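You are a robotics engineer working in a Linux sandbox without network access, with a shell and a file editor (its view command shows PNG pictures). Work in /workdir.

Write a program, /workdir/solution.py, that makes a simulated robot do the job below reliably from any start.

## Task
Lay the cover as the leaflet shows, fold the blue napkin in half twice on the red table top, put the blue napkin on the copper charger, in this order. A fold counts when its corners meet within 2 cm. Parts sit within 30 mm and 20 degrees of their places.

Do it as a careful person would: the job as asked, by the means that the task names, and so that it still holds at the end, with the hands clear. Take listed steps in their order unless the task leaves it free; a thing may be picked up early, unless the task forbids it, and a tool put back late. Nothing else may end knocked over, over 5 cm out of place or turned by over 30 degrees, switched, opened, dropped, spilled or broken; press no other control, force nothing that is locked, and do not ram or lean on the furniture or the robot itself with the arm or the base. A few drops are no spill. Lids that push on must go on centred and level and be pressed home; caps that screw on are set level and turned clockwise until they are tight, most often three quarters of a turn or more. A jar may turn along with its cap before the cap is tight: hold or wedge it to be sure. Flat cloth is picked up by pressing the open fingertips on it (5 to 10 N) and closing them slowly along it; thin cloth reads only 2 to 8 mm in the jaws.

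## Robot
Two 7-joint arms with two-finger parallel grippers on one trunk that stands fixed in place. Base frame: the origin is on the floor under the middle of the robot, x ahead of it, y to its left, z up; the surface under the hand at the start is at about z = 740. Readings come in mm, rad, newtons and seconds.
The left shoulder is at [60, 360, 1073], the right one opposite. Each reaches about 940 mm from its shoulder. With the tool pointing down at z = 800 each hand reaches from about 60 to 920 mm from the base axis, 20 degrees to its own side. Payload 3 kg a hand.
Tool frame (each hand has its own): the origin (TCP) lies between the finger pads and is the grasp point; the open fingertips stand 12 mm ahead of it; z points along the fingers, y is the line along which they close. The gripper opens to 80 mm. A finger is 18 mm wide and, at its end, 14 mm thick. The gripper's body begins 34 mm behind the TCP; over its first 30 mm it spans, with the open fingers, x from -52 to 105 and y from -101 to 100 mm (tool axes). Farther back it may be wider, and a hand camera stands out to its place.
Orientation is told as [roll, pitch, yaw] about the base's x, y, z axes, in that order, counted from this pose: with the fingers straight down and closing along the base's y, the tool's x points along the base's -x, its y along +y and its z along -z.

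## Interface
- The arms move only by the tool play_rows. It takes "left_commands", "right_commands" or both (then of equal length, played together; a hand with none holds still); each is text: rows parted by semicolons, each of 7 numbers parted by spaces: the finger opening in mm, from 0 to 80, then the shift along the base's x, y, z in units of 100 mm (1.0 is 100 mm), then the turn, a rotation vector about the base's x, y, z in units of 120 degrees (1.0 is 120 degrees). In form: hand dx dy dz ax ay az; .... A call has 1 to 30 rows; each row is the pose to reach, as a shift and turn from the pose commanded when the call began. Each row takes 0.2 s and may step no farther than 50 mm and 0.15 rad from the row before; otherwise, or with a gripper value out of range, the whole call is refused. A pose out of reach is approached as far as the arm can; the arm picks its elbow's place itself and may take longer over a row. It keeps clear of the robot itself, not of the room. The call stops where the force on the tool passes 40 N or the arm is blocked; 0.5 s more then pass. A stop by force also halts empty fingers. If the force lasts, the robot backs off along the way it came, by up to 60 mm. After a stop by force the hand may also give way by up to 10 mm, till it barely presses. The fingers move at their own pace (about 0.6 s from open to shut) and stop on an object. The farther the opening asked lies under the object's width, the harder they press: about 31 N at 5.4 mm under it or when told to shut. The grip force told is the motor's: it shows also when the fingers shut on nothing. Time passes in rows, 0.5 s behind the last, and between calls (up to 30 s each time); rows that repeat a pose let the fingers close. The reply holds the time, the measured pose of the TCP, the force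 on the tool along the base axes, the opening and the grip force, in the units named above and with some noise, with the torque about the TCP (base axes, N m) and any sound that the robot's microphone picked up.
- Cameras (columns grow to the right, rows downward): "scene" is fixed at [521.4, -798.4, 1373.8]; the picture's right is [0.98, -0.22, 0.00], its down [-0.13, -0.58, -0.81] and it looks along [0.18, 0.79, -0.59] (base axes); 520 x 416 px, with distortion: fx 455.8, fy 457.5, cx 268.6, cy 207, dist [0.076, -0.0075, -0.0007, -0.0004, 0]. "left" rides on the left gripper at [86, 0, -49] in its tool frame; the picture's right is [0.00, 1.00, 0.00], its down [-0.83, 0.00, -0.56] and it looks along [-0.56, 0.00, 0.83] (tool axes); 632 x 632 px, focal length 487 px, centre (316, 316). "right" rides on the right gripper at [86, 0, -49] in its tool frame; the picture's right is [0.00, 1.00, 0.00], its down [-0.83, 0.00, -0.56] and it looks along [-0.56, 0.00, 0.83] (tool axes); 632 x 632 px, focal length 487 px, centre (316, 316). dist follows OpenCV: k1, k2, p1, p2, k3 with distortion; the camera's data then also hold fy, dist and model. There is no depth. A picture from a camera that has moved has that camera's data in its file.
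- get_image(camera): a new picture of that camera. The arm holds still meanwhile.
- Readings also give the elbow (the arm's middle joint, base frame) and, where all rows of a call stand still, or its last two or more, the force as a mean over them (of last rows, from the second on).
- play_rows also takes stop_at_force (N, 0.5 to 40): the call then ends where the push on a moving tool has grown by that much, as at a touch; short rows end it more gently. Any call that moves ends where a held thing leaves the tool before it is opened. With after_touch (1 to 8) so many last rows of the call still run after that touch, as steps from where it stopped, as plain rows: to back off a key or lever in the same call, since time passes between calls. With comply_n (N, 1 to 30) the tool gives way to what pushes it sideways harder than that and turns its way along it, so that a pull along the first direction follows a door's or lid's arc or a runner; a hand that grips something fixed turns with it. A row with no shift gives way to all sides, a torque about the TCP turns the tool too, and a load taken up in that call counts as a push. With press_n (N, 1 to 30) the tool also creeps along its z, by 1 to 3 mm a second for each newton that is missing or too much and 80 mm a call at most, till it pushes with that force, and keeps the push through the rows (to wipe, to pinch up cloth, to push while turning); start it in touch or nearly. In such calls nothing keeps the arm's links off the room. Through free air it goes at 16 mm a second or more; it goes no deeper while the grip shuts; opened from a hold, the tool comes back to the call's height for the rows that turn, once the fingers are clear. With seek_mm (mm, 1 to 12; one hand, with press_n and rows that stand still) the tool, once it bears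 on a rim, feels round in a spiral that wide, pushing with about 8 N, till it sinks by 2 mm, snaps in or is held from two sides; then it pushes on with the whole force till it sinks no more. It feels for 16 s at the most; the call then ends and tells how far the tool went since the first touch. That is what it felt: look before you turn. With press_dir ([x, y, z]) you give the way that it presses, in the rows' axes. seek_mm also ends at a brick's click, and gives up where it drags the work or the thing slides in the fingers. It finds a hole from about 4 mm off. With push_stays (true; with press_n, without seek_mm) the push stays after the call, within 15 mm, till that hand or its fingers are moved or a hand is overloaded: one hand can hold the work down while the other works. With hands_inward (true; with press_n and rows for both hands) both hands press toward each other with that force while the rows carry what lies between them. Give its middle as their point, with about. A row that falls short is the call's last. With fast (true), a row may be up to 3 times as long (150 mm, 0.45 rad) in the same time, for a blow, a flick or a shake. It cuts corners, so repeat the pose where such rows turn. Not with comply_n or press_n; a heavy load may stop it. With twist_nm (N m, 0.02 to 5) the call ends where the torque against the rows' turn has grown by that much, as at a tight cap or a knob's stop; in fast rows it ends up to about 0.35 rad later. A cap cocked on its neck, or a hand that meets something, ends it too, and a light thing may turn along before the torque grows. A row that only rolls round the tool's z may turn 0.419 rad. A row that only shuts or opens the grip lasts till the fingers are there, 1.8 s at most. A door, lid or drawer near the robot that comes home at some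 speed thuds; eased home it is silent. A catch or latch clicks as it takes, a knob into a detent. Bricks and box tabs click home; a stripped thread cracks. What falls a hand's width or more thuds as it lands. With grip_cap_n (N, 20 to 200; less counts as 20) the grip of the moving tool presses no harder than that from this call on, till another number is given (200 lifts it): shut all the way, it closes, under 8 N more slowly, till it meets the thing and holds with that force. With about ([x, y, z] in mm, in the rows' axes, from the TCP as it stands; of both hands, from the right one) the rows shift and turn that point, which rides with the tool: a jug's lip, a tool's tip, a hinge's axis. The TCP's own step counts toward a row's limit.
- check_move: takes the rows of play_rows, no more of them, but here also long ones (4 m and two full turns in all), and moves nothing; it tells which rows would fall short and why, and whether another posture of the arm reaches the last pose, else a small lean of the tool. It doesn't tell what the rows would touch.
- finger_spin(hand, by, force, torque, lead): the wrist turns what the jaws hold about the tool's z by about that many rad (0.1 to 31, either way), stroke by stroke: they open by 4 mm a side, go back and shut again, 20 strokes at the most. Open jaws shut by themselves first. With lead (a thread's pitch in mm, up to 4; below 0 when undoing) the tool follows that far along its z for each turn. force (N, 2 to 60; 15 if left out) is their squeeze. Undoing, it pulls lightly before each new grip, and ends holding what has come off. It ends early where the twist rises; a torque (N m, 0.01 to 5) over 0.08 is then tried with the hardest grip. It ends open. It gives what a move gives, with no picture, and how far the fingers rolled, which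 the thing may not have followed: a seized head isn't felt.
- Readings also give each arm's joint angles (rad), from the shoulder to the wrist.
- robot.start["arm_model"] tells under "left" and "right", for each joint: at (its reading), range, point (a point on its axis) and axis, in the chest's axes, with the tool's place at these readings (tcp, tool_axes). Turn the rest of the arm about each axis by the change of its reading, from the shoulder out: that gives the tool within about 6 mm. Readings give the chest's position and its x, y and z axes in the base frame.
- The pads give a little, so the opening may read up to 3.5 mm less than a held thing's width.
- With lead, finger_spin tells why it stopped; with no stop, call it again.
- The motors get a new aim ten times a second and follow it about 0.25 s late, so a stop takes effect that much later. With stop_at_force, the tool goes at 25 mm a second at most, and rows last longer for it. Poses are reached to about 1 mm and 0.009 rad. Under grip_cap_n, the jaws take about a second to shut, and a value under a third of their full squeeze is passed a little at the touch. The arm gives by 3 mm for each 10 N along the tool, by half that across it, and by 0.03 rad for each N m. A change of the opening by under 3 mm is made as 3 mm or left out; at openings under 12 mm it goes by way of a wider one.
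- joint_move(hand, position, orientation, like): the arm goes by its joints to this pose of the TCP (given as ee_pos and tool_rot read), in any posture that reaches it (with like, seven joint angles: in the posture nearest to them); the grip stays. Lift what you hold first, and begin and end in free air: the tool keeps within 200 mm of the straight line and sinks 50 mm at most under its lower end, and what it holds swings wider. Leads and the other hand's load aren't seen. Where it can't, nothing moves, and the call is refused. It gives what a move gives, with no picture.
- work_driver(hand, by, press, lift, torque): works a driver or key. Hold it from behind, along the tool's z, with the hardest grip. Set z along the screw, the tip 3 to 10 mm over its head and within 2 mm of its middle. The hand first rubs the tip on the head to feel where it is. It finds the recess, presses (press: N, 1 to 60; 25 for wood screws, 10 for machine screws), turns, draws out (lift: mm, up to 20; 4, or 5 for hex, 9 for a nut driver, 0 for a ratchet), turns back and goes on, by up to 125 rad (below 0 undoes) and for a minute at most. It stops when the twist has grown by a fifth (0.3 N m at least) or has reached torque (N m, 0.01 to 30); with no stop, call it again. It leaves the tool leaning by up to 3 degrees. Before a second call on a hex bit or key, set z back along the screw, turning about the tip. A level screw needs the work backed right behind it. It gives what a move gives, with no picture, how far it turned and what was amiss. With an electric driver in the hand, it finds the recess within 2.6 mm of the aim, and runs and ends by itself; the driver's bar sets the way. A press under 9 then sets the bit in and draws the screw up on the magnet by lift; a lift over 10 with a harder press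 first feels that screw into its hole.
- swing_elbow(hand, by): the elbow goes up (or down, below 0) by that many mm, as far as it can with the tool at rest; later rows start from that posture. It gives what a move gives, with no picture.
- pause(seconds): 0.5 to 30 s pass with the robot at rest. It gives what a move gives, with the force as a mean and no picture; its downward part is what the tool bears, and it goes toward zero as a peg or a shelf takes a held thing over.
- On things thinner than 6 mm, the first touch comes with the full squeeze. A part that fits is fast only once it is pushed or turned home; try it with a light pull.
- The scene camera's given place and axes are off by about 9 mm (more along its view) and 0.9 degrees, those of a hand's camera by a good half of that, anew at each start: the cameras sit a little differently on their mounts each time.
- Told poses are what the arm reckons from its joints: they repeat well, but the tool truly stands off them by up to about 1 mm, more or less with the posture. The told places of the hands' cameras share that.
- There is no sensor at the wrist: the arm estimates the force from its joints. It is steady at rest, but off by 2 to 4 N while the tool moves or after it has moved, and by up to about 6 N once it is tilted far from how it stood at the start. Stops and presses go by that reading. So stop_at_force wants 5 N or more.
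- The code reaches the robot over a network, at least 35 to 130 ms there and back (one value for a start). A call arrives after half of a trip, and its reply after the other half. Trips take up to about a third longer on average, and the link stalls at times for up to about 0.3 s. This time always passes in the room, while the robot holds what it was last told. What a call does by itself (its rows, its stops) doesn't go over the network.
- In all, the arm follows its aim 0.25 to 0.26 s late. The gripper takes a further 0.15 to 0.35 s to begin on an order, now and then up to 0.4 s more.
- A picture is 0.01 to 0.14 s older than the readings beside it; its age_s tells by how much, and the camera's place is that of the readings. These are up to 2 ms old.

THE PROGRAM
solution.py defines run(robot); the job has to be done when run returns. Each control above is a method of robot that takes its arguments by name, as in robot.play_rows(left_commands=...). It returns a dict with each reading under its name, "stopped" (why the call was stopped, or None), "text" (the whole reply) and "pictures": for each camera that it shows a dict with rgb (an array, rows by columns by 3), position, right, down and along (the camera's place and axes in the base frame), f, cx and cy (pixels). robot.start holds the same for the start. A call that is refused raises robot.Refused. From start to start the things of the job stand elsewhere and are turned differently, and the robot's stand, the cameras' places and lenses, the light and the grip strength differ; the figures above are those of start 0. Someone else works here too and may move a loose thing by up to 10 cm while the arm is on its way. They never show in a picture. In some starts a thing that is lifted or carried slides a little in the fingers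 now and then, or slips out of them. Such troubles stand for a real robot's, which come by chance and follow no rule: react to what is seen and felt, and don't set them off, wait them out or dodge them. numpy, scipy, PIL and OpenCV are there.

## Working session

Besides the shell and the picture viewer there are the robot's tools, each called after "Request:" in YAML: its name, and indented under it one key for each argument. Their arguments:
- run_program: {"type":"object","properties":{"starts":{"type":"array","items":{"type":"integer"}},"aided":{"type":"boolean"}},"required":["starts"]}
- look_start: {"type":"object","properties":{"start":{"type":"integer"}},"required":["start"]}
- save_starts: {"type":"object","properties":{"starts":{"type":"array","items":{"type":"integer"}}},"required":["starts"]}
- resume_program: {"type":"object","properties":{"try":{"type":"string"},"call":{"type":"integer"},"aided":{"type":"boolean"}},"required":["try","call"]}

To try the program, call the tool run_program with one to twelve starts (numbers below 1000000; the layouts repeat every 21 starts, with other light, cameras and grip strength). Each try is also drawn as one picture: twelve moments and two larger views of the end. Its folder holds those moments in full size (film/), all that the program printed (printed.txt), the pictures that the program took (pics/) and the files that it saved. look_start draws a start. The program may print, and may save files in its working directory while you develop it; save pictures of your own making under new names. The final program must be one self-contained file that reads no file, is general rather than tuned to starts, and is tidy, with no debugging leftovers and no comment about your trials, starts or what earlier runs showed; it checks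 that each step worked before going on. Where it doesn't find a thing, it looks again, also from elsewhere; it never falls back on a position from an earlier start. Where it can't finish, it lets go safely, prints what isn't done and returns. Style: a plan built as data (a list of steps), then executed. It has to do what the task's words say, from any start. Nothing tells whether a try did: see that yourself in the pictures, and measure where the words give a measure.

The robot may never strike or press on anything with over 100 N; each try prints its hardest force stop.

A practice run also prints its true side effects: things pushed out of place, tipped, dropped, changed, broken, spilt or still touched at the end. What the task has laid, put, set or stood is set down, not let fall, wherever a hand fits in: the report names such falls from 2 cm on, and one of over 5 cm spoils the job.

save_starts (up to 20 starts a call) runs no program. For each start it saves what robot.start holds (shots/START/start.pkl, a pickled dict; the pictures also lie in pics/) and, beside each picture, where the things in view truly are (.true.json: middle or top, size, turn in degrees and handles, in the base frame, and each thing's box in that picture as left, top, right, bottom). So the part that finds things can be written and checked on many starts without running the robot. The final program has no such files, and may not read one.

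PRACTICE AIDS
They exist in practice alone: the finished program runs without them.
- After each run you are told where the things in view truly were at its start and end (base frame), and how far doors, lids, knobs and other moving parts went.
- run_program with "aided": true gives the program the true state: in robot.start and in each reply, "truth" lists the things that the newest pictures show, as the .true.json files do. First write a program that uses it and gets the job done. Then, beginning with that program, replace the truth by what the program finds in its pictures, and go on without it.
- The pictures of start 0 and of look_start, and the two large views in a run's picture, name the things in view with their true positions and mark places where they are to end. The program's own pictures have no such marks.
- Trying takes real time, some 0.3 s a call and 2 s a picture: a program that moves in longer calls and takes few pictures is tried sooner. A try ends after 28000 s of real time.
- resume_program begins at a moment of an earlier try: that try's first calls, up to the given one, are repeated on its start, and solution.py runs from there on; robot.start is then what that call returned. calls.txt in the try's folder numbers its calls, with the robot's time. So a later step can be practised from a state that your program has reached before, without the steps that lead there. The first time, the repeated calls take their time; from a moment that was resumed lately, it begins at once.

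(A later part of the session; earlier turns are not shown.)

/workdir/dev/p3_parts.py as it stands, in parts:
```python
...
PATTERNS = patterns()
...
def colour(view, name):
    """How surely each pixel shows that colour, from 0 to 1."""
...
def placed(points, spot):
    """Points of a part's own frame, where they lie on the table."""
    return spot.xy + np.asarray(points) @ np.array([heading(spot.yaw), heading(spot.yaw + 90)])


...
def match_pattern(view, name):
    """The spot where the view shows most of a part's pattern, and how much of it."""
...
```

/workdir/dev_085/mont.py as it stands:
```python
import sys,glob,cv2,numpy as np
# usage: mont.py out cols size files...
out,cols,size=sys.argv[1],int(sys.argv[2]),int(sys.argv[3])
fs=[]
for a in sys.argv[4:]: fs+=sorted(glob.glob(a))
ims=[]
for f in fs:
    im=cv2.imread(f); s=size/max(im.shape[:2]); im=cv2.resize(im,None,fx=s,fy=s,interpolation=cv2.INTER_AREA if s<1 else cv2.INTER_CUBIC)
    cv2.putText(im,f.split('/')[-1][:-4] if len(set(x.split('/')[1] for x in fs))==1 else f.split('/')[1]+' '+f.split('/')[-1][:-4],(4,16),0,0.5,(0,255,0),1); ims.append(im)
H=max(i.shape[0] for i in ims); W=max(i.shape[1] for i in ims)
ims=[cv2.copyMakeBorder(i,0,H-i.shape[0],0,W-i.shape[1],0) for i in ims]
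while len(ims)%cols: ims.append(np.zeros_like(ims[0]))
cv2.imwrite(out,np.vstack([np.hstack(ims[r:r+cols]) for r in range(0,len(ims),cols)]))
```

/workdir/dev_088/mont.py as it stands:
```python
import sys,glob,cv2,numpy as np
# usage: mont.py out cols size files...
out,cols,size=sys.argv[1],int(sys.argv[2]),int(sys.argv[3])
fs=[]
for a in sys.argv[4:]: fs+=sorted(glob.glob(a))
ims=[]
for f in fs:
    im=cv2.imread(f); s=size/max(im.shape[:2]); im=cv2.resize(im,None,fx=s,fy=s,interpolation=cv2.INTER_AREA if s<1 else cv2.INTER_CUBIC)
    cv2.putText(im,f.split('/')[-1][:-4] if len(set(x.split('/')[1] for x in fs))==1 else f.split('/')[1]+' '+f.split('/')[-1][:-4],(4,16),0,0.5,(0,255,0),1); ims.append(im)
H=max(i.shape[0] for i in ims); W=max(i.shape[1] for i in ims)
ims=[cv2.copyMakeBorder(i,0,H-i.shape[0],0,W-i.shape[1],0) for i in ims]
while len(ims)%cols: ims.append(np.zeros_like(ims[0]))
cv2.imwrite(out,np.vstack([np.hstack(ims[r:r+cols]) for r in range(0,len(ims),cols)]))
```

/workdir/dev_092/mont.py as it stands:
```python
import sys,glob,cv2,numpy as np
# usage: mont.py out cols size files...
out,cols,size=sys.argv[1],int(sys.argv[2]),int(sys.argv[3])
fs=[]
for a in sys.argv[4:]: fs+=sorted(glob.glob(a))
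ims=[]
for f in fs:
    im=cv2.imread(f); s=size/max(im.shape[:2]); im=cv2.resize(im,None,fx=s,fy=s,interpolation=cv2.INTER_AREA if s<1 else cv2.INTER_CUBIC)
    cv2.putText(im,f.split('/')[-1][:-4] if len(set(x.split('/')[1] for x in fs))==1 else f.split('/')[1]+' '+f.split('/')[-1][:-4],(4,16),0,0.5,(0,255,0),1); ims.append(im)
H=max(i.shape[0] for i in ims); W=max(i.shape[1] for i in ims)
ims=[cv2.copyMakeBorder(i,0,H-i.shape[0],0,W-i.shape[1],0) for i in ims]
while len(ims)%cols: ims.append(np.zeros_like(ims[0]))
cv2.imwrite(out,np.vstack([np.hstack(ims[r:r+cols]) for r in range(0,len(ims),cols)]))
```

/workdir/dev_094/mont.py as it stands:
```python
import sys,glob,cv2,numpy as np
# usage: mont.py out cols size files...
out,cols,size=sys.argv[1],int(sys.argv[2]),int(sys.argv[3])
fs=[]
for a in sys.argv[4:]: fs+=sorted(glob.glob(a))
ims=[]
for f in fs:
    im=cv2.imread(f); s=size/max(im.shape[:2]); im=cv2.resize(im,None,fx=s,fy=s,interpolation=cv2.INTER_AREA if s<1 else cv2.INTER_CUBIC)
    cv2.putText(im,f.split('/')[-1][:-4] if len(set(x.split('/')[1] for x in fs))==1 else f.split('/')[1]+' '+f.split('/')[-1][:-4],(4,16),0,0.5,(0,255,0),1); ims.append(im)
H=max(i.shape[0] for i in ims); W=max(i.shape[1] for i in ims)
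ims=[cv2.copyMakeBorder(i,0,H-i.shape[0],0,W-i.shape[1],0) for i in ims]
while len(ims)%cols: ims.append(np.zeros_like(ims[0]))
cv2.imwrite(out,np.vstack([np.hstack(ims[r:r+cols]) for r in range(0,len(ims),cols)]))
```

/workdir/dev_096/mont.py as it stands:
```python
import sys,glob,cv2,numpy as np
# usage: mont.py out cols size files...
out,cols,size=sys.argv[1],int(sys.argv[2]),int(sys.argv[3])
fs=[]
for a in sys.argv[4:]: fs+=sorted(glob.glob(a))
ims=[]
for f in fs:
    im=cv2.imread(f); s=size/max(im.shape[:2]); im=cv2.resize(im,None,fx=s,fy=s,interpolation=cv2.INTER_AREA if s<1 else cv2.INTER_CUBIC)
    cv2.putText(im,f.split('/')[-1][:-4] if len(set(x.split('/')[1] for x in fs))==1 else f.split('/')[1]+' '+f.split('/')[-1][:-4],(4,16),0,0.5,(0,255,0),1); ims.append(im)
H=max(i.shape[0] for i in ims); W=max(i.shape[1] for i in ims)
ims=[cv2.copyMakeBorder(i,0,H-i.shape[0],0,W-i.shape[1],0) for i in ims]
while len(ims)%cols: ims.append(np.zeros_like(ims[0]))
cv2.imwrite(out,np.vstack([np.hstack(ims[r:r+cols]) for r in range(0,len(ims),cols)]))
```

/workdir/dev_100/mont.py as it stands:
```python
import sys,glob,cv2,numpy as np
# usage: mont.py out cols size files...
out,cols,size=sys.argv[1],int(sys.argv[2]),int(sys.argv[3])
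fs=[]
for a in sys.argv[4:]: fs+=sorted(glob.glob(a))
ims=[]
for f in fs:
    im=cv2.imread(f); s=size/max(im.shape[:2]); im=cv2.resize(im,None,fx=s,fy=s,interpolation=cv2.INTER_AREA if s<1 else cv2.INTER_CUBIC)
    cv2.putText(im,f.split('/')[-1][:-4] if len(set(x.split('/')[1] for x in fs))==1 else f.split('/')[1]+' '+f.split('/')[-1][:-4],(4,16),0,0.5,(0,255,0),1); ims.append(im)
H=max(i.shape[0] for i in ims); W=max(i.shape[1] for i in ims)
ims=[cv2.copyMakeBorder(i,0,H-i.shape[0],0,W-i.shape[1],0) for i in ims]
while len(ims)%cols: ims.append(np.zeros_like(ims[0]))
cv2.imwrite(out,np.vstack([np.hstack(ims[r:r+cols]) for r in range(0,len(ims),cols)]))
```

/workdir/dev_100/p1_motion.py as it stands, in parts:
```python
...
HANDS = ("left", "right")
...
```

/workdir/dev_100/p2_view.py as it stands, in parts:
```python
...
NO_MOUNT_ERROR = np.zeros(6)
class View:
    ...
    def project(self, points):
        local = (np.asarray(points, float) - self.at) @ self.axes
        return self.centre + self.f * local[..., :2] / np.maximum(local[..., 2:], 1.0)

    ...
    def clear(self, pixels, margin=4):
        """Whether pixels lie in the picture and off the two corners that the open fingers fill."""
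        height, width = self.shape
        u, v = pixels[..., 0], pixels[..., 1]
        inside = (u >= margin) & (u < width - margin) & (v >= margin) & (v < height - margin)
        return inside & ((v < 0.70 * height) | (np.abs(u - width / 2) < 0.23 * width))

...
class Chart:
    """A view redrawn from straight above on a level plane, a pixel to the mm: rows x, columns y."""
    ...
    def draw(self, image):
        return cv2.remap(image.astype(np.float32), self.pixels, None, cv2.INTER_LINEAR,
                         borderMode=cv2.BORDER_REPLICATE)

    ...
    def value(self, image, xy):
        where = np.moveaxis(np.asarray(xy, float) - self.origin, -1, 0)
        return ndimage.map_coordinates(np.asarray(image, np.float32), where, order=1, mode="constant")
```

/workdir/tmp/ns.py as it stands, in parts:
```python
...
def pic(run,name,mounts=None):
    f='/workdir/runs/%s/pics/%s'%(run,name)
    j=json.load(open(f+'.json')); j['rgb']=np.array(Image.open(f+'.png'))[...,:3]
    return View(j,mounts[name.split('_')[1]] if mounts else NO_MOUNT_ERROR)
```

Request:
run_program:
  starts: [21000,21001,21002,21003,21004,21005,21006,21007,21008,21009,21010,21011]

```text
start 21000: the program ran to its end; ended at 1411 s after 629 calls; force stops 0; side effects: none; picture: runs/100_start21000/film.png
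truly, at the start (base frame, mm): dessert fork middle [831.0, 276.0, 746.0], turned -92.0 degrees; dessert spoon middle [764.0, 339.0, 747.0], turned -94.0 degrees; blue shot glass middle [736.0, 137.0, 774.0], turned -62.0 degrees; pink favour box middle [856.0, -436.0, 761.0], turned -82.0 degrees; gold tea light middle [813.0, 104.0, 755.0], turned -95.0 degrees; blue napkin middle [588.0, 220.0, 758.0], its own corners [[619.0, 305.0, 742.0], [673.0, 174.0, 741.0], [638.0, 104.0, 741.0], [505.0, 228.0, 741.0]], 29% lying open; red table top top [810.0, 0.0, 740.0], turned -90.0 degrees; cover charger top [650.0, -170.0, 745.0], turned -90.0 degrees; copper charger middle [650.0, -170.0, 747.0], turned -90.0 degrees
truly, at the end (base frame, mm): dessert fork middle [631.0, 13.0, 746.0], turned 0.0 degrees; dessert spoon middle [628.0, -364.0, 747.0], turned 0.0 degrees; blue shot glass middle [798.0, -310.0, 774.0], turned -78.0 degrees; pink favour box middle [806.0, -42.0, 761.0], turned -90.0 degrees; gold tea light middle [844.0, -171.0, 755.0], turned 176.0 degrees; blue napkin middle [645.0, -165.0, 749.0], its own corners [[558.0, -238.0, 747.0], [568.0, -241.0, 751.0], [559.0, -242.0, 752.0], [559.0, -236.0, 752.0]], 26% lying open; cover charger top [646.0, -168.0, 745.0], turned -89.0 degrees
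spread the napkin: the napkin does not unfold
spread the napkin: no corner of the napkin lies free
spread the napkin: the napkin does not lie open
spread the napkin: the napkin does not lie open
The cover is laid, and the napkin lies folded on the charger.

start 21001: the program ran to its end; ended at 690 s after 335 calls; force stops 0; side effects: none; picture: runs/100_start21001/film.png
truly, at the start (base frame, mm): dessert fork middle [843.0, 246.0, 746.0], turned -92.0 degrees; dessert spoon middle [742.0, 292.0, 747.0], turned -111.0 degrees; blue shot glass middle [712.0, 145.0, 774.0], turned -82.0 degrees; pink favour box middle [890.0, -281.0, 761.0], turned -88.0 degrees; gold tea light middle [766.0, 45.0, 755.0], turned -119.0 degrees; blue napkin middle [588.0, 220.0, 758.0], its own corners [[619.0, 304.0, 742.0], [673.0, 174.0, 741.0], [638.0, 104.0, 741.0], [505.0, 228.0, 741.0]], 29% lying open; red table top top [810.0, 0.0, 740.0], turned -90.0 degrees; cover charger top [650.0, -170.0, 745.0], turned -90.0 degrees; copper charger middle [650.0, -170.0, 747.0], turned -90.0 degrees
truly, at the end (base frame, mm): dessert fork middle [630.0, 8.0, 746.0], turned 0.0 degrees; dessert spoon middle [628.0, -361.0, 747.0], turned -1.0 degrees; blue shot glass middle [798.0, -311.0, 774.0], turned -81.0 degrees; pink favour box middle [806.0, -41.0, 761.0], turned -90.0 degrees; gold tea light middle [843.0, -172.0, 755.0], turned -149.0 degrees; blue napkin middle [647.0, -165.0, 747.0], its own corners [[553.0, -231.0, 748.0], [553.0, -229.0, 747.0], [550.0, -226.0, 750.0], [557.0, -229.0, 750.0]], 26% lying open; red table top top [810.0, 0.0, 740.0], turned -90.0 degrees; cover charger top [647.0, -171.0, 745.0], turned -90.0 degrees
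The cover is laid, and the napkin lies folded on the charger.

start 21002: the program ran to its end; ended at 689 s after 349 calls; force stops 0; side effects: none; picture: runs/100_start21002/film.png
truly, at the start (base frame, mm): dessert fork middle [859.0, 298.0, 746.0], turned -75.0 degrees; dessert spoon middle [742.0, 292.0, 747.0], turned -87.0 degrees; blue shot glass middle [748.0, 29.0, 774.0], turned -87.0 degrees; pink favour box middle [903.0, -400.0, 761.0], turned -60.0 degrees; gold tea light middle [810.0, 65.0, 755.0], turned -94.0 degrees; blue napkin middle [588.0, 220.0, 758.0], its own corners [[619.0, 304.0, 742.0], [673.0, 174.0, 741.0], [638.0, 104.0, 741.0], [505.0, 228.0, 741.0]], 29% lying open; red table top top [810.0, 0.0, 740.0], turned -90.0 degrees; cover charger top [650.0, -170.0, 745.0], turned -90.0 degrees; copper charger middle [650.0, -170.0, 747.0], turned -90.0 degrees; leaflet middle [998.0, -30.0, 873.0], turned -99.0 degrees
truly, at the end (base frame, mm): dessert fork middle [631.0, 20.0, 746.0], turned -2.0 degrees; dessert spoon middle [627.0, -361.0, 747.0], turned -1.0 degrees; blue shot glass middle [799.0, -312.0, 774.0], turned -103.0 degrees; pink favour box middle [808.0, -42.0, 761.0], turned -84.0 degrees; gold tea light middle [843.0, -171.0, 755.0], turned 145.0 degrees; blue napkin middle [646.0, -168.0, 748.0], its own corners [[560.0, -243.0, 747.0], [557.0, -238.0, 747.0], [553.0, -235.0, 750.0], [558.0, -236.0, 750.0]], 26% lying open; cover charger top [645.0, -172.0, 745.0], turned -91.0 degrees
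The cover is laid, and the napkin lies folded on the charger.

start 21003: the program ran to its end; ended at 757 s after 371 calls; force stops 0; side effects: none; picture: runs/100_start21003/film.png
truly, at the start (base frame, mm): dessert fork middle [827.0, 272.0, 746.0], turned -92.0 degrees; dessert spoon middle [762.0, 302.0, 747.0], turned -85.0 degrees; blue shot glass middle [733.0, 30.0, 774.0], turned -76.0 degrees; pink favour box middle [939.0, -376.0, 761.0], turned -44.0 degrees; gold tea light middle [699.0, 106.0, 755.0], turned -109.0 degrees; blue napkin middle [588.0, 220.0, 758.0], its own corners [[619.0, 305.0, 742.0], [673.0, 174.0, 741.0], [638.0, 104.0, 741.0], [505.0, 228.0, 741.0]], 29% lying open; red table top top [810.0, 0.0, 740.0], turned -90.0 degrees; cover charger top [650.0, -170.0, 745.0], turned -90.0 degrees; copper charger middle [650.0, -170.0, 747.0], turned -90.0 degrees
truly, at the end (base frame, mm): dessert fork middle [628.0, 15.0, 746.0], turned 0.0 degrees; dessert spoon middle [628.0, -360.0, 747.0], turned 0.0 degrees; blue shot glass middle [798.0, -310.0, 774.0], turned -86.0 degrees; pink favour box middle [806.0, -47.0, 761.0], turned -4.0 degrees; gold tea light middle [843.0, -171.0, 755.0], turned -140.0 degrees; blue napkin middle [651.0, -164.0, 747.0], its own corners [[563.0, -238.0, 747.0], [561.0, -234.0, 746.0], [563.0, -235.0, 751.0], [563.0, -237.0, 750.0]], 26% lying open; cover charger top [646.0, -168.0, 745.0], turned -89.0 degrees
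moving the favour box: the fingers met something on the way down
The cover is laid, and the napkin lies folded on the charger.

start 21004: the program ran to its end; ended at 784 s after 373 calls; force stops 0; side effects: none; picture: runs/100_start21004/film.png
truly, at the start (base frame, mm): dessert fork middle [796.0, 271.0, 746.0], turned -73.0 degrees; dessert spoon middle [718.0, 260.0, 747.0], turned -85.0 degrees; blue shot glass middle [716.0, 117.0, 774.0], turned -95.0 degrees; pink favour box middle [706.0, -463.0, 761.0], turned -112.0 degrees; gold tea light middle [817.0, 105.0, 755.0], turned -66.0 degrees; blue napkin middle [588.0, 220.0, 758.0], its own corners [[619.0, 304.0, 742.0], [673.0, 174.0, 741.0], [638.0, 104.0, 741.0], [505.0, 228.0, 741.0]], 29% lying open; red table top top [810.0, 0.0, 740.0], turned -90.0 degrees; cover charger top [650.0, -170.0, 745.0], turned -90.0 degrees; copper charger middle [650.0, -170.0, 747.0], turned -90.0 degrees
truly, at the end (base frame, mm): dessert fork middle [628.0, 13.0, 746.0], turned 0.0 degrees; dessert spoon middle [627.0, -361.0, 747.0], turned 0.0 degrees; blue shot glass middle [798.0, -312.0, 774.0], turned -112.0 degrees; pink favour box middle [804.0, -43.0, 761.0], turned -90.0 degrees; gold tea light middle [844.0, -172.0, 755.0], turned -157.0 degrees; blue napkin middle [651.0, -167.0, 748.0], its own corners [[564.0, -241.0, 747.0], [563.0, -238.0, 747.0], [561.0, -237.0, 750.0], [567.0, -239.0, 750.0]], 26% lying open; cover charger top [650.0, -170.0, 745.0], turned -90.0 degrees
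moving the spoon: it is not in the fingers
The cover is laid, and the napkin lies folded on the charger.

start 21005: the program ran to its end; ended at 643 s after 316 calls; force stops 0; side effects: none; picture: runs/100_start21005/film.png
truly, at the start (base frame, mm): dessert fork middle [852.0, 237.0, 746.0], turned -87.0 degrees; dessert spoon middle [757.0, 200.0, 747.0], turned -102.0 degrees; blue shot glass middle [735.0, 31.0, 774.0], turned -129.0 degrees; pink favour box middle [850.0, -357.0, 761.0], turned -91.0 degrees; gold tea light middle [828.0, 59.0, 755.0], turned -71.0 degrees; blue napkin middle [588.0, 220.0, 758.0], its own corners [[619.0, 304.0, 742.0], [673.0, 174.0, 741.0], [638.0, 104.0, 741.0], [505.0, 228.0, 741.0]], 29% lying open; red table top top [810.0, 0.0, 740.0], turned -90.0 degrees; cover charger top [650.0, -170.0, 745.0], turned -90.0 degrees; copper charger middle [650.0, -170.0, 747.0], turned -90.0 degrees
truly, at the end (base frame, mm): dessert fork middle [889.0, 271.0, 746.0], turned -82.0 degrees; dessert spoon middle [757.0, 200.0, 747.0], turned -102.0 degrees; blue shot glass middle [628.0, -520.0, 774.0], turned -174.0 degrees; pink favour box middle [850.0, -357.0, 761.0], turned -91.0 degrees; gold tea light middle [828.0, 59.0, 755.0], turned -71.0 degrees; blue napkin middle [588.0, 220.0, 758.0], its own corners [[619.0, 304.0, 742.0], [673.0, 174.0, 741.0], [638.0, 104.0, 741.0], [505.0, 228.0, 741.0]], 29% lying open; red table top top [810.0, 0.0, 740.0], turned -90.0 degrees; cover charger top [650.0, -170.0, 745.0], turned -90.0 degrees
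lay the fork: the fork is not to be seen
lay the fork: the fork is not to be seen
lay the fork: the fork is not to be seen
lay the fork: the fork is not to be seen
Not done: lay the fork; lay the spoon; lay the glass; lay the favour box; lay the tea light; spread the napkin; check the cover before folding; fold the napkin in half; fold it in half again; turn its open side to the edge; put the napkin on the charger; check the cover at the end

start 21006: the program ran to its end; ended at 777 s after 387 calls; force stops 1, the hardest at 40 N; side effects: none; picture: runs/100_start21006/film.png
truly, at the start (base frame, mm): dessert fork middle [851.0, 334.0, 746.0], turned -79.0 degrees; dessert spoon middle [769.0, 304.0, 747.0], turned -81.0 degrees; blue shot glass middle [712.0, 153.0, 774.0], turned -67.0 degrees; pink favour box middle [817.0, -429.0, 761.0], turned -48.0 degrees; gold tea light middle [795.0, 77.0, 755.0], turned -83.0 degrees; blue napkin middle [588.0, 220.0, 758.0], its own corners [[619.0, 304.0, 742.0], [673.0, 174.0, 741.0], [638.0, 104.0, 741.0], [505.0, 228.0, 741.0]], 29% lying open; red table top top [810.0, 0.0, 740.0], turned -90.0 degrees; cover charger top [650.0, -170.0, 745.0], turned -90.0 degrees; copper charger middle [650.0, -170.0, 747.0], turned -90.0 degrees
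truly, at the end (base frame, mm): dessert fork middle [629.0, 14.0, 746.0], turned 0.0 degrees; dessert spoon middle [628.0, -364.0, 747.0], turned 0.0 degrees; blue shot glass middle [798.0, -310.0, 774.0], turned -68.0 degrees; pink favour box middle [805.0, -40.0, 761.0], turned -90.0 degrees; gold tea light middle [840.0, -170.0, 755.0], turned -113.0 degrees; blue napkin middle [651.0, -164.0, 747.0], its own corners [[565.0, -238.0, 747.0], [566.0, -237.0, 746.0], [560.0, -230.0, 751.0], [567.0, -235.0, 751.0]], 26% lying open; red table top top [810.0, 0.0, 740.0], turned -90.0 degrees; cover charger top [649.0, -170.0, 745.0], turned -90.0 degrees
turn its open side to the edge: the hands did not get there (stopped in row 3 (right hand): the force on the tool passed its limit at 40 N (the readings are from after the stop); the commanded pose is now the measured one)
The cover is laid, and the napkin lies folded on the charger.

start 21007: the program ran to its end; ended at 792 s after 379 calls; force stops 0; side effects: none; picture: runs/100_start21007/film.png
truly, at the start (base frame, mm): dessert fork middle [856.0, 373.0, 746.0], turned -95.0 degrees; dessert spoon middle [741.0, 402.0, 747.0], turned -103.0 degrees; blue shot glass middle [840.0, 228.0, 774.0], turned -97.0 degrees; pink favour box middle [871.0, -311.0, 761.0], turned -49.0 degrees; gold tea light middle [731.0, 201.0, 755.0], turned -123.0 degrees; blue napkin middle [588.0, 320.0, 758.0], its own corners [[619.0, 404.0, 742.0], [673.0, 274.0, 741.0], [638.0, 204.0, 741.0], [505.0, 328.0, 741.0]], 29% lying open; red table top top [810.0, 100.0, 740.0], turned -90.0 degrees; cover charger top [650.0, -70.0, 745.0], turned -90.0 degrees; copper charger middle [650.0, -70.0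, 747.0], turned -90.0 degrees
truly, at the end (base frame, mm): dessert fork middle [632.0, 114.0, 746.0], turned 0.0 degrees; dessert spoon middle [626.0, -259.0, 747.0], turned 1.0 degrees; blue shot glass middle [797.0, -209.0, 774.0], turned -173.0 degrees; pink favour box middle [806.0, 59.0, 761.0], turned 0.0 degrees; gold tea light middle [842.0, -72.0, 755.0], turned 147.0 degrees; blue napkin middle [652.0, -65.0, 747.0], its own corners [[564.0, -139.0, 747.0], [564.0, -137.0, 747.0], [562.0, -137.0, 750.0], [567.0, -137.0, 750.0]], 26% lying open; cover charger top [650.0, -70.0, 745.0], turned -90.0 degrees
moving the fork: it is not in the fingers
moving the spoon: the left hand did not get there (stopped in row 28 (left hand): the held thing left the tool; the commanded pose is now the measured one)
The cover is laid, and the napkin lies folded on the charger.

start 21008: the program ran to its end; ended at 758 s after 360 calls; force stops 0; side effects: none; picture: runs/100_start21008/film.png
truly, at the start (base frame, mm): dessert fork middle [826.0, 331.0, 746.0], turned -89.0 degrees; dessert spoon middle [746.0, 268.0, 747.0], turned -106.0 degrees; blue shot glass middle [713.0, 27.0, 774.0], turned -128.0 degrees; pink favour box middle [733.0, -426.0, 761.0], turned -62.0 degrees; gold tea light middle [781.0, 112.0, 755.0], turned -70.0 degrees; blue napkin middle [588.0, 220.0, 758.0], its own corners [[619.0, 304.0, 742.0], [673.0, 174.0, 741.0], [638.0, 104.0, 741.0], [505.0, 228.0, 741.0]], 29% lying open; red table top top [810.0, 0.0, 740.0], turned -90.0 degrees; cover charger top [650.0, -170.0, 745.0], turned -90.0 degrees; copper charger middle [650.0, -170.0, 747.0], turned -90.0 degrees; leaflet middle [1016.0, -13.0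, 873.0], turned -88.0 degrees
truly, at the end (base frame, mm): dessert fork middle [628.0, 14.0, 746.0], turned 0.0 degrees; dessert spoon middle [627.0, -359.0, 747.0], turned -1.0 degrees; blue shot glass middle [799.0, -311.0, 774.0], turned -160.0 degrees; pink favour box middle [809.0, -42.0, 761.0], turned 180.0 degrees; gold tea light middle [842.0, -172.0, 755.0], turned -101.0 degrees; blue napkin middle [644.0, -163.0, 747.0], its own corners [[562.0, -242.0, 748.0], [561.0, -240.0, 747.0], [562.0, -240.0, 751.0], [565.0, -240.0, 750.0]], 26% lying open; red table top top [810.0, 0.0, 740.0], turned -90.0 degrees; cover charger top [643.0, -166.0, 745.0], turned -87.0 degrees
The cover is laid, and the napkin lies folded on the charger.

start 21009: the program ran to its end; ended at 714 s after 343 calls; force stops 0; side effects: none; picture: runs/100_start21009/film.png
truly, at the start (base frame, mm): dessert fork middle [776.0, 347.0, 746.0], turned -97.0 degrees; dessert spoon middle [710.0, 324.0, 747.0], turned -91.0 degrees; blue shot glass middle [752.0, 75.0, 774.0], turned -93.0 degrees; pink favour box middle [811.0, -431.0, 761.0], turned -98.0 degrees; gold tea light middle [834.0, 27.0, 755.0], turned -100.0 degrees; blue napkin middle [588.0, 220.0, 758.0], its own corners [[619.0, 304.0, 742.0], [673.0, 174.0, 741.0], [638.0, 104.0, 741.0], [505.0, 228.0, 741.0]], 29% lying open; red table top top [810.0, 0.0, 740.0], turned -90.0 degrees; cover charger top [650.0, -170.0, 745.0], turned -90.0 degrees; copper charger middle [650.0, -170.0, 747.0], turned -90.0 degrees; leaflet middle [989.0, -89.0, 873.0], turned -92.0 degrees
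truly, at the end (base frame, mm): dessert fork middle [632.0, 13.0, 746.0], turned 0.0 degrees; dessert spoon middle [627.0, -362.0, 747.0], turned -1.0 degrees; blue shot glass middle [798.0, -311.0, 774.0], turned -109.0 degrees; pink favour box middle [810.0, -43.0, 761.0], turned 180.0 degrees; gold tea light middle [842.0, -171.0, 755.0], turned 125.0 degrees; blue napkin middle [649.0, -165.0, 747.0], its own corners [[563.0, -240.0, 748.0], [562.0, -237.0, 747.0], [562.0, -236.0, 750.0], [565.0, -237.0, 750.0]], 26% lying open; red table top top [810.0, 0.0, 740.0], turned -90.0 degrees; cover charger top [648.0, -170.0, 745.0], turned -89.0 degrees
The cover is laid, and the napkin lies folded on the charger.

start 21010: the program ran to its end; ended at 756 s after 343 calls; force stops 0; side effects: none; picture: runs/100_start21010/film.png
truly, at the start (base frame, mm): dessert fork middle [872.0, 289.0, 746.0], turned -83.0 degrees; dessert spoon middle [760.0, 275.0, 747.0], turned -99.0 degrees; blue shot glass middle [713.0, 52.0, 774.0], turned -63.0 degrees; pink favour box middle [866.0, -406.0, 761.0], turned -70.0 degrees; gold tea light middle [797.0, 52.0, 755.0], turned -92.0 degrees; blue napkin middle [588.0, 220.0, 758.0], its own corners [[619.0, 305.0, 742.0], [673.0, 174.0, 741.0], [638.0, 104.0, 741.0], [505.0, 228.0, 741.0]], 29% lying open; red table top top [810.0, 0.0, 740.0], turned -90.0 degrees; cover charger top [650.0, -170.0, 745.0], turned -90.0 degrees; copper charger middle [650.0, -170.0, 747.0], turned -90.0 degrees; leaflet middle [1000.0, -80.0, 873.0], turned -99.0 degrees
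truly, at the end (base frame, mm): dessert fork middle [631.0, 8.0, 746.0], turned 0.0 degrees; dessert spoon middle [628.0, -359.0, 747.0], turned 0.0 degrees; blue shot glass middle [797.0, -312.0, 774.0], turned -78.0 degrees; pink favour box middle [810.0, -41.0, 761.0], turned -1.0 degrees; gold tea light middle [843.0, -171.0, 755.0], turned -107.0 degrees; blue napkin middle [641.0, -159.0, 747.0], its own corners [[556.0, -239.0, 748.0], [555.0, -236.0, 747.0], [556.0, -232.0, 750.0], [558.0, -233.0, 750.0]], 26% lying open; red table top top [810.0, 0.0, 740.0], turned -90.0 degrees; cover charger top [641.0, -167.0, 745.0], turned -88.0 degrees
put the napkin on the charger: the hands did not get there (stopped in row 3 (left hand): the arm was blocked (arm near the other arm); the commanded pose is now the measured one)
The cover is laid, and the napkin lies folded on the charger.

start 21011: the program ran to its end; ended at 724 s after 350 calls; force stops 0; side effects: none; picture: runs/100_start21011/film.png
truly, at the start (base frame, mm): dessert fork middle [902.0, 306.0, 746.0], turned -121.0 degrees; dessert spoon middle [773.0, 303.0, 747.0], turned -95.0 degrees; blue shot glass middle [764.0, 153.0, 774.0], turned -60.0 degrees; pink favour box middle [729.0, -399.0, 761.0], turned -93.0 degrees; gold tea light middle [748.0, 47.0, 755.0], turned -88.0 degrees; blue napkin middle [588.0, 220.0, 758.0], its own corners [[619.0, 304.0, 742.0], [673.0, 174.0, 741.0], [638.0, 104.0, 741.0], [505.0, 228.0, 741.0]], 29% lying open; red table top top [810.0, 0.0, 740.0], turned -90.0 degrees; cover charger top [650.0, -170.0, 745.0], turned -90.0 degrees; copper charger middle [650.0, -170.0, 747.0], turned -90.0 degrees
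truly, at the end (base frame, mm): dessert fork middle [629.0, 13.0, 746.0], turned 0.0 degrees; dessert spoon middle [627.0, -364.0, 747.0], turned 0.0 degrees; blue shot glass middle [797.0, -311.0, 774.0], turned -76.0 degrees; pink favour box middle [807.0, -41.0, 761.0], turned -180.0 degrees; gold tea light middle [841.0, -172.0, 755.0], turned -88.0 degrees; blue napkin middle [648.0, -165.0, 747.0], its own corners [[561.0, -240.0, 748.0], [561.0, -238.0, 747.0], [560.0, -237.0, 750.0], [565.0, -238.0, 750.0]], 26% lying open; red table top top [810.0, 0.0, 740.0], turned -90.0 degrees; cover charger top [647.0, -169.0, 745.0], turned -89.0 degrees
The cover is laid, and the napkin lies folded on the charger.
```

```bash
cd /workdir; cp solution.py solution_100.py; ls runs/100_start21005/pics | grep png | tr '\n' ' '; sed -n 36,110p runs/100_start21005/calls.txt | cut -c1-170
```

```text
000_left.png 000_right.png 000_scene.png 001_right.png 004_right.png 007_right.png 009_right.png 011_right.png 014_right.png 016_right.png 020_left.png 023_left.png 025_left.png 027_left.png 030_left.png 032_left.png 035_left.png 039_right.png 041_right.png 044_right.png 048_left.png 052_right.png 054_right.png 057_right.png 072_right.png 076_left.png 079_left.png 088_left.png 090_left.png 093_left.png 095_left.png 097_left.png 100_left.png 102_left.png 105_left.png 107_left.png 109_left.png 112_left.png 114_left.png 116_left.png 119_left.png 121_left.png 123_left.png 126_left.png 128_left.png 130_left.png 133_left.png 136_right.png 138_right.png 141_right.png 143_right.png 145_right.png 147_right.png 150_right.png 152_right.png 154_right.png 156_right.png 160_left.png 162_left.png 164_left.png 167_left.png 169_left.png 171_left.png 174_left.png 176_left.png 178_left.png 180_left.png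 182_left.png 185_left.png 187_left.png 189_left.png 191_left.png 194_left.png 196_left.png 199_right.png 201_right.png 205_left.png 208_right.png 210_right.png 212_right.png 214_right.png 217_right.png 219_right.png 221_right.png 223_right.png 225_right.png 227_right.png 230_right.png 232_right.png 234_right.png 236_right.png 238_right.png 240_right.png 242_right.png 245_right.png 247_right.png 249_right.png 253_left.png 257_right.png 259_right.png 262_left.png 264_left.png 266_left.png 268_left.png 271_left.png 273_left.png 275_left.png 277_left.png 279_left.png 281_left.png 283_left.png 286_right.png 289_right.png 291_right.png 293_right.png 295_right.png 297_right.png 299_right.png 303_right.png 305_right.png 307_right.png 309_right.png 312_left.png 316_right.png 319_left.png 322_right.png 324_right.png 326_right.png 330_left.png 333_right.png 336_left.png 338_left.png 341_right.png 343_right.png 347_left.png 349_left.png 351_left.png 353_left.png 355_left.png 357_left.png 359_left.png 36 53.0 s get_image
37 56.0 s play_rows
38 59.4 s play_rows
39 59.4 s get_image
40 62.7 s play_rows
41 65.1 s play_rows
42 65.1 s get_image
43 69.8 s play_rows
44 69.9 s get_image
45 74.0 s play_rows
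46 74.1 s get_image
47 77.3 s play_rows
48 79.1 s play_rows
49 80.0 s play_rows
50 86.6 s play_rows
51 93.2 s play_rows
52 95.3 s play_rows
53 97.0 s play_rows
54 98.2 s play_rows
55 99.3 s play_rows
56 100.8 s play_rows
57 100.9 s get_image
58 104.6 s play_rows
59 107.9 s play_rows
60 108.0 s get_image
61 118.0 s play_rows
62 118.0 s get_image
63 120.0 s play_rows
64 122.3 s play_rows
65 124.5 s play_rows
66 128.2 s play_rows
67 129.8 s play_rows
68 136.2 s play_rows
69 136.2 s get_image
70 139.6 s play_rows
71 139.6 s get_image
72 145.2 s play_rows
73 145.2 s get_image
74 148.9 s play_rows
75 148.9 s get_image
76 151.8 s play_rows
77 151.8 s get_image
78 156.8 s play_rows
79 156.9 s get_image
80 160.3 s play_rows
81 160.3 s get_image
82 174.4 s play_rows
83 174.5 s get_image
84 177.2 s play_rows
85 177.2 s get_image
86 180.3 s play_rows
87 180.4 s get_image
88 184.3 s play_rows
89 184.4 s get_image
90 187.5 s play_rows
91 187.5 s get_image
92 191.6 s play_rows
93 191.6 s get_image
94 194.8 s play_rows
95 195.0 s get_image
96 198.2 s play_rows
97 198.2 s get_image
98 201.3 s play_rows
99 201.4 s get_image
100 206.0 s play_rows
101 206.0 s get_image
102 209.5 s play_rows
103 209.6 s get_image
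104 214.6 s play_rows
105 214.7 s get_image
106 220.0 s play_rows
107 220.1 s get_image
108 224.7 s play_rows
109 227.2 s play_rows
110 227.3 s get_image
```

View /workdir/runs/100_start21005/film.png

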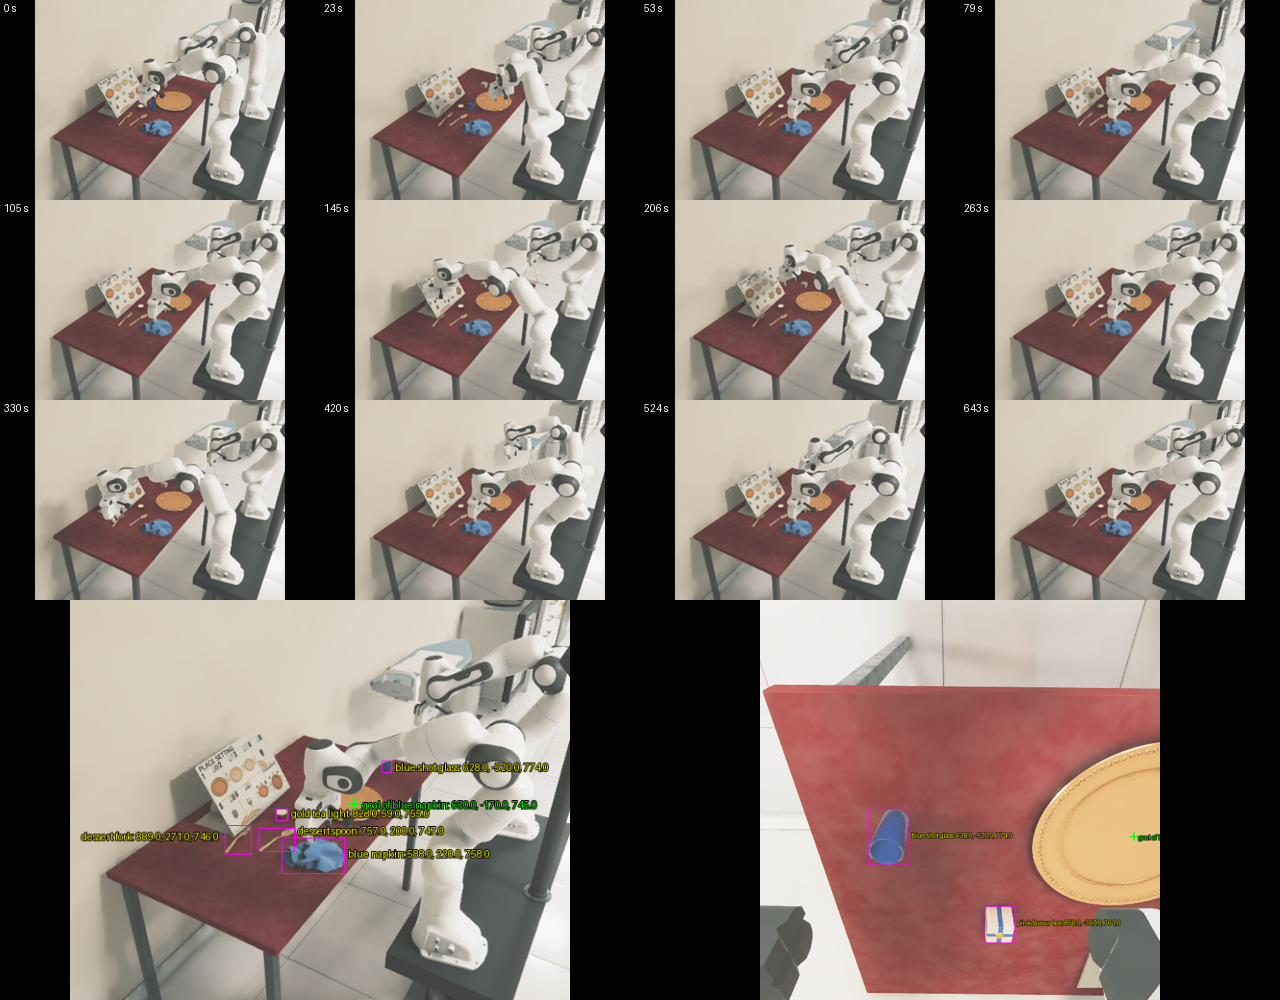

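```bash
cd /workdir; cat tmp/ns.py | head -40; cat > tmp/t23.py <<'E'
exec(open('/workdir/tmp/ns.py').read())
run='100_start21005'
m={h:NO_MOUNT_ERROR for h in HANDS}
fs=[f.split('/')[-1][:-4] for f in sorted(glob.glob('/workdir/runs/%s/pics/*.png'%run))]
for f in [f for f in fs if 'left' in f and 30<=int(f[:3])<=196]:
    v=pic(run,f,m)
    px=v.project(np.array([[889,271,746.]]))[0]
    if not v.clear(px): continue
    a=match_pattern(v,'fork'); 
    chart=Chart(v,PATTERNS['fork'].z)
    sh=[m_.weight*chart.value(chart.draw(colour(v,m_.colour))*chart.seen,placed(m_.points,a[0])).mean() for m_ in PATTERNS['fork'].marks]
    print(f,np.round(v.at),np.round(px),a[0].xy,int(a[0].yaw),'%.2f'%a[1],['%.2f'%s for s in sh])
E
python3 tmp/t23.py
```

```text
import json,pickle,glob,sys,numpy as np
from PIL import Image
exec(''.join(open('/workdir/dev/'+f).read() for f in 'p1_motion.py p2_view.py p3_parts.py p4_table.py p5_cell.py p6_cover.py p7_cloth.py p8_napkin.py p9_job.py'.split()))
np.set_printoptions(precision=1, suppress=True, linewidth=200)
def state(run,name=None):
    name=name or sorted(glob.glob('/workdir/runs/%s/s_*.pkl'%run),key=lambda f:int(f.split('_')[-1][:-4]))[-1].split('/')[-1]
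    d,mounts,*rest=pickle.load(open('/workdir/runs/%s/%s'%(run,name),'rb'))
    t=Table(); vars(t).update(d); t.spots={k:Spot(*s) for k,s in t.spots.items()}
    return t,mounts
def pic(run,name,mounts=None):
    f='/workdir/runs/%s/pics/%s'%(run,name)
    j=json.load(open(f+'.json')); j['rgb']=np.array(Image.open(f+'.png'))[...,:3]
    return View(j,mounts[name.split('_')[1]] if mounts else NO_MOUNT_ERROR)
032_left [ 600.  334. 1193.] [265. 435.] [842.7 240.2] -87 0.95 ['0.95', '-0.00', '-0.00', '-0.00']
035_left [ 604.  124. 1192.] [513. 398.] [841.9 237.2] -87 0.91 ['0.91', '-0.00', '-0.00', '-0.00']
076_left [676. 253. 996.] [374. 363.] [842.6 236.7] -86 0.79 ['0.79', '-0.00', '-0.00', '-0.00']
079_left [925. 232. 898.] [217. 322.] [860.2 232.1] -86 0.00 ['0.87', '-0.00', '-0.00', '-0.00']
088_left [ 687.  305. 1022.] [281. 422.] [752.5 202.8] -98 0.60 ['0.88', '-0.20', '-0.08', '-0.00']
090_left [ 716.  192. 1059.] [214. 358.] [750.3 197.1] -104 0.61 ['0.87', '-0.16', '-0.09', '-0.03']
093_left [ 728.  413. 1058.] [372. 400.] [756.8 207.7] -99 0.62 ['0.92', '-0.20', '-0.10', '-0.00']
095_left [ 688.  304. 1099.] [286. 407.] [879.8 274.5] -83 0.61 ['0.81', '-0.09', '-0.01', '-0.10']
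097_left [ 788.  176. 1099.] [211. 307.] [884.4 263.6] -83 0.71 ['0.88', '-0.08', '-0.00', '-0.09']
100_left [ 798.  422. 1098.] [405. 364.] [888.4 280.4] -83 0.75 ['0.92', '-0.08', '-0.00', '-0.09']
102_left [ 940.  292. 1098.] [347. 218.] [895.3 268.7] -83 0.75 ['0.90', '-0.08', '-0.00', '-0.06']
105_left [ 689.  305. 1098.] [285. 406.] [879.1 274.6] -83 0.61 ['0.81', '-0.09', '-0.01', '-0.10']
107_left [ 657.  368. 1054.] [193. 340.] [753.  203.8] -99 0.00 ['0.65', '-0.00', '-0.00', '-0.00']
109_left [ 658.  216. 1054.] [422. 331.] [752.9 197.7] -99 0.60 ['0.92', '-0.21', '-0.10', '-0.00']
112_left [ 586.  368. 1098.] [204. 507.] [880.6 274.4] -79 0.00 ['0.67', '-0.00', '-0.02', '-0.03']
114_left [ 586.  208. 1098.] [437. 495.] [752.  199.8] -98 0.63 ['0.93', '-0.20', '-0.10', '-0.00']
160_left [680. 250. 996.] [375. 361.] [752.5 198.6] -99 0.62 ['0.92', '-0.21', '-0.10', '-0.00']
162_left [ 714.   96. 1029.] [315. 376.] [747.5 174. ] -102 0.61 ['0.86', '-0.03', '-0.21', '-0.01']
164_left [ 742.  396. 1029.] [387. 310.] [757.6 206.7] -99 0.61 ['0.92', '-0.20', '-0.10', '-0.00']
167_left [ 640.  254. 1053.] [366. 354.] [752.5 199.7] -99 0.63 ['0.93', '-0.21', '-0.10', '-0.00']
169_left [ 831.  508. 1001.] [369. 289.] [888.3 281.6] -83 0.70 ['0.88', '-0.08', '-0.00', '-0.09']
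171_left [ 640.  253. 1053.] [365. 352.] [752.7 199.7] -99 0.63 ['0.93', '-0.20', '-0.10', '-0.00']
174_left [ 657.  216. 1053.] [423. 329.] [752.4 198.6] -99 0.61 ['0.93', '-0.22', '-0.10', '-0.00']
176_left [ 657.  368. 1054.] [189. 341.] [753.  204.2] -99 0.00 ['0.64', '-0.00', '-0.00', '-0.00']
178_left [ 586.  209. 1098.] [437. 495.] [751.6 199.6] -99 0.63 ['0.94', '-0.20', '-0.10', '-0.00']
180_left [ 585.  368. 1098.] [205. 506.] [881.5 274.2] -79 0.00 ['0.67', '-0.00', '-0.02', '-0.03']
```

```bash
cd /workdir; p=runs/100_start21005/pics; python3 dev/mont.py tmp/a.png 3 500 $p/076_left.png $p/079_left.png $p/088_left.png $p/097_left.png $p/100_left.png $p/102_left.png
```

```text
(no output)
```

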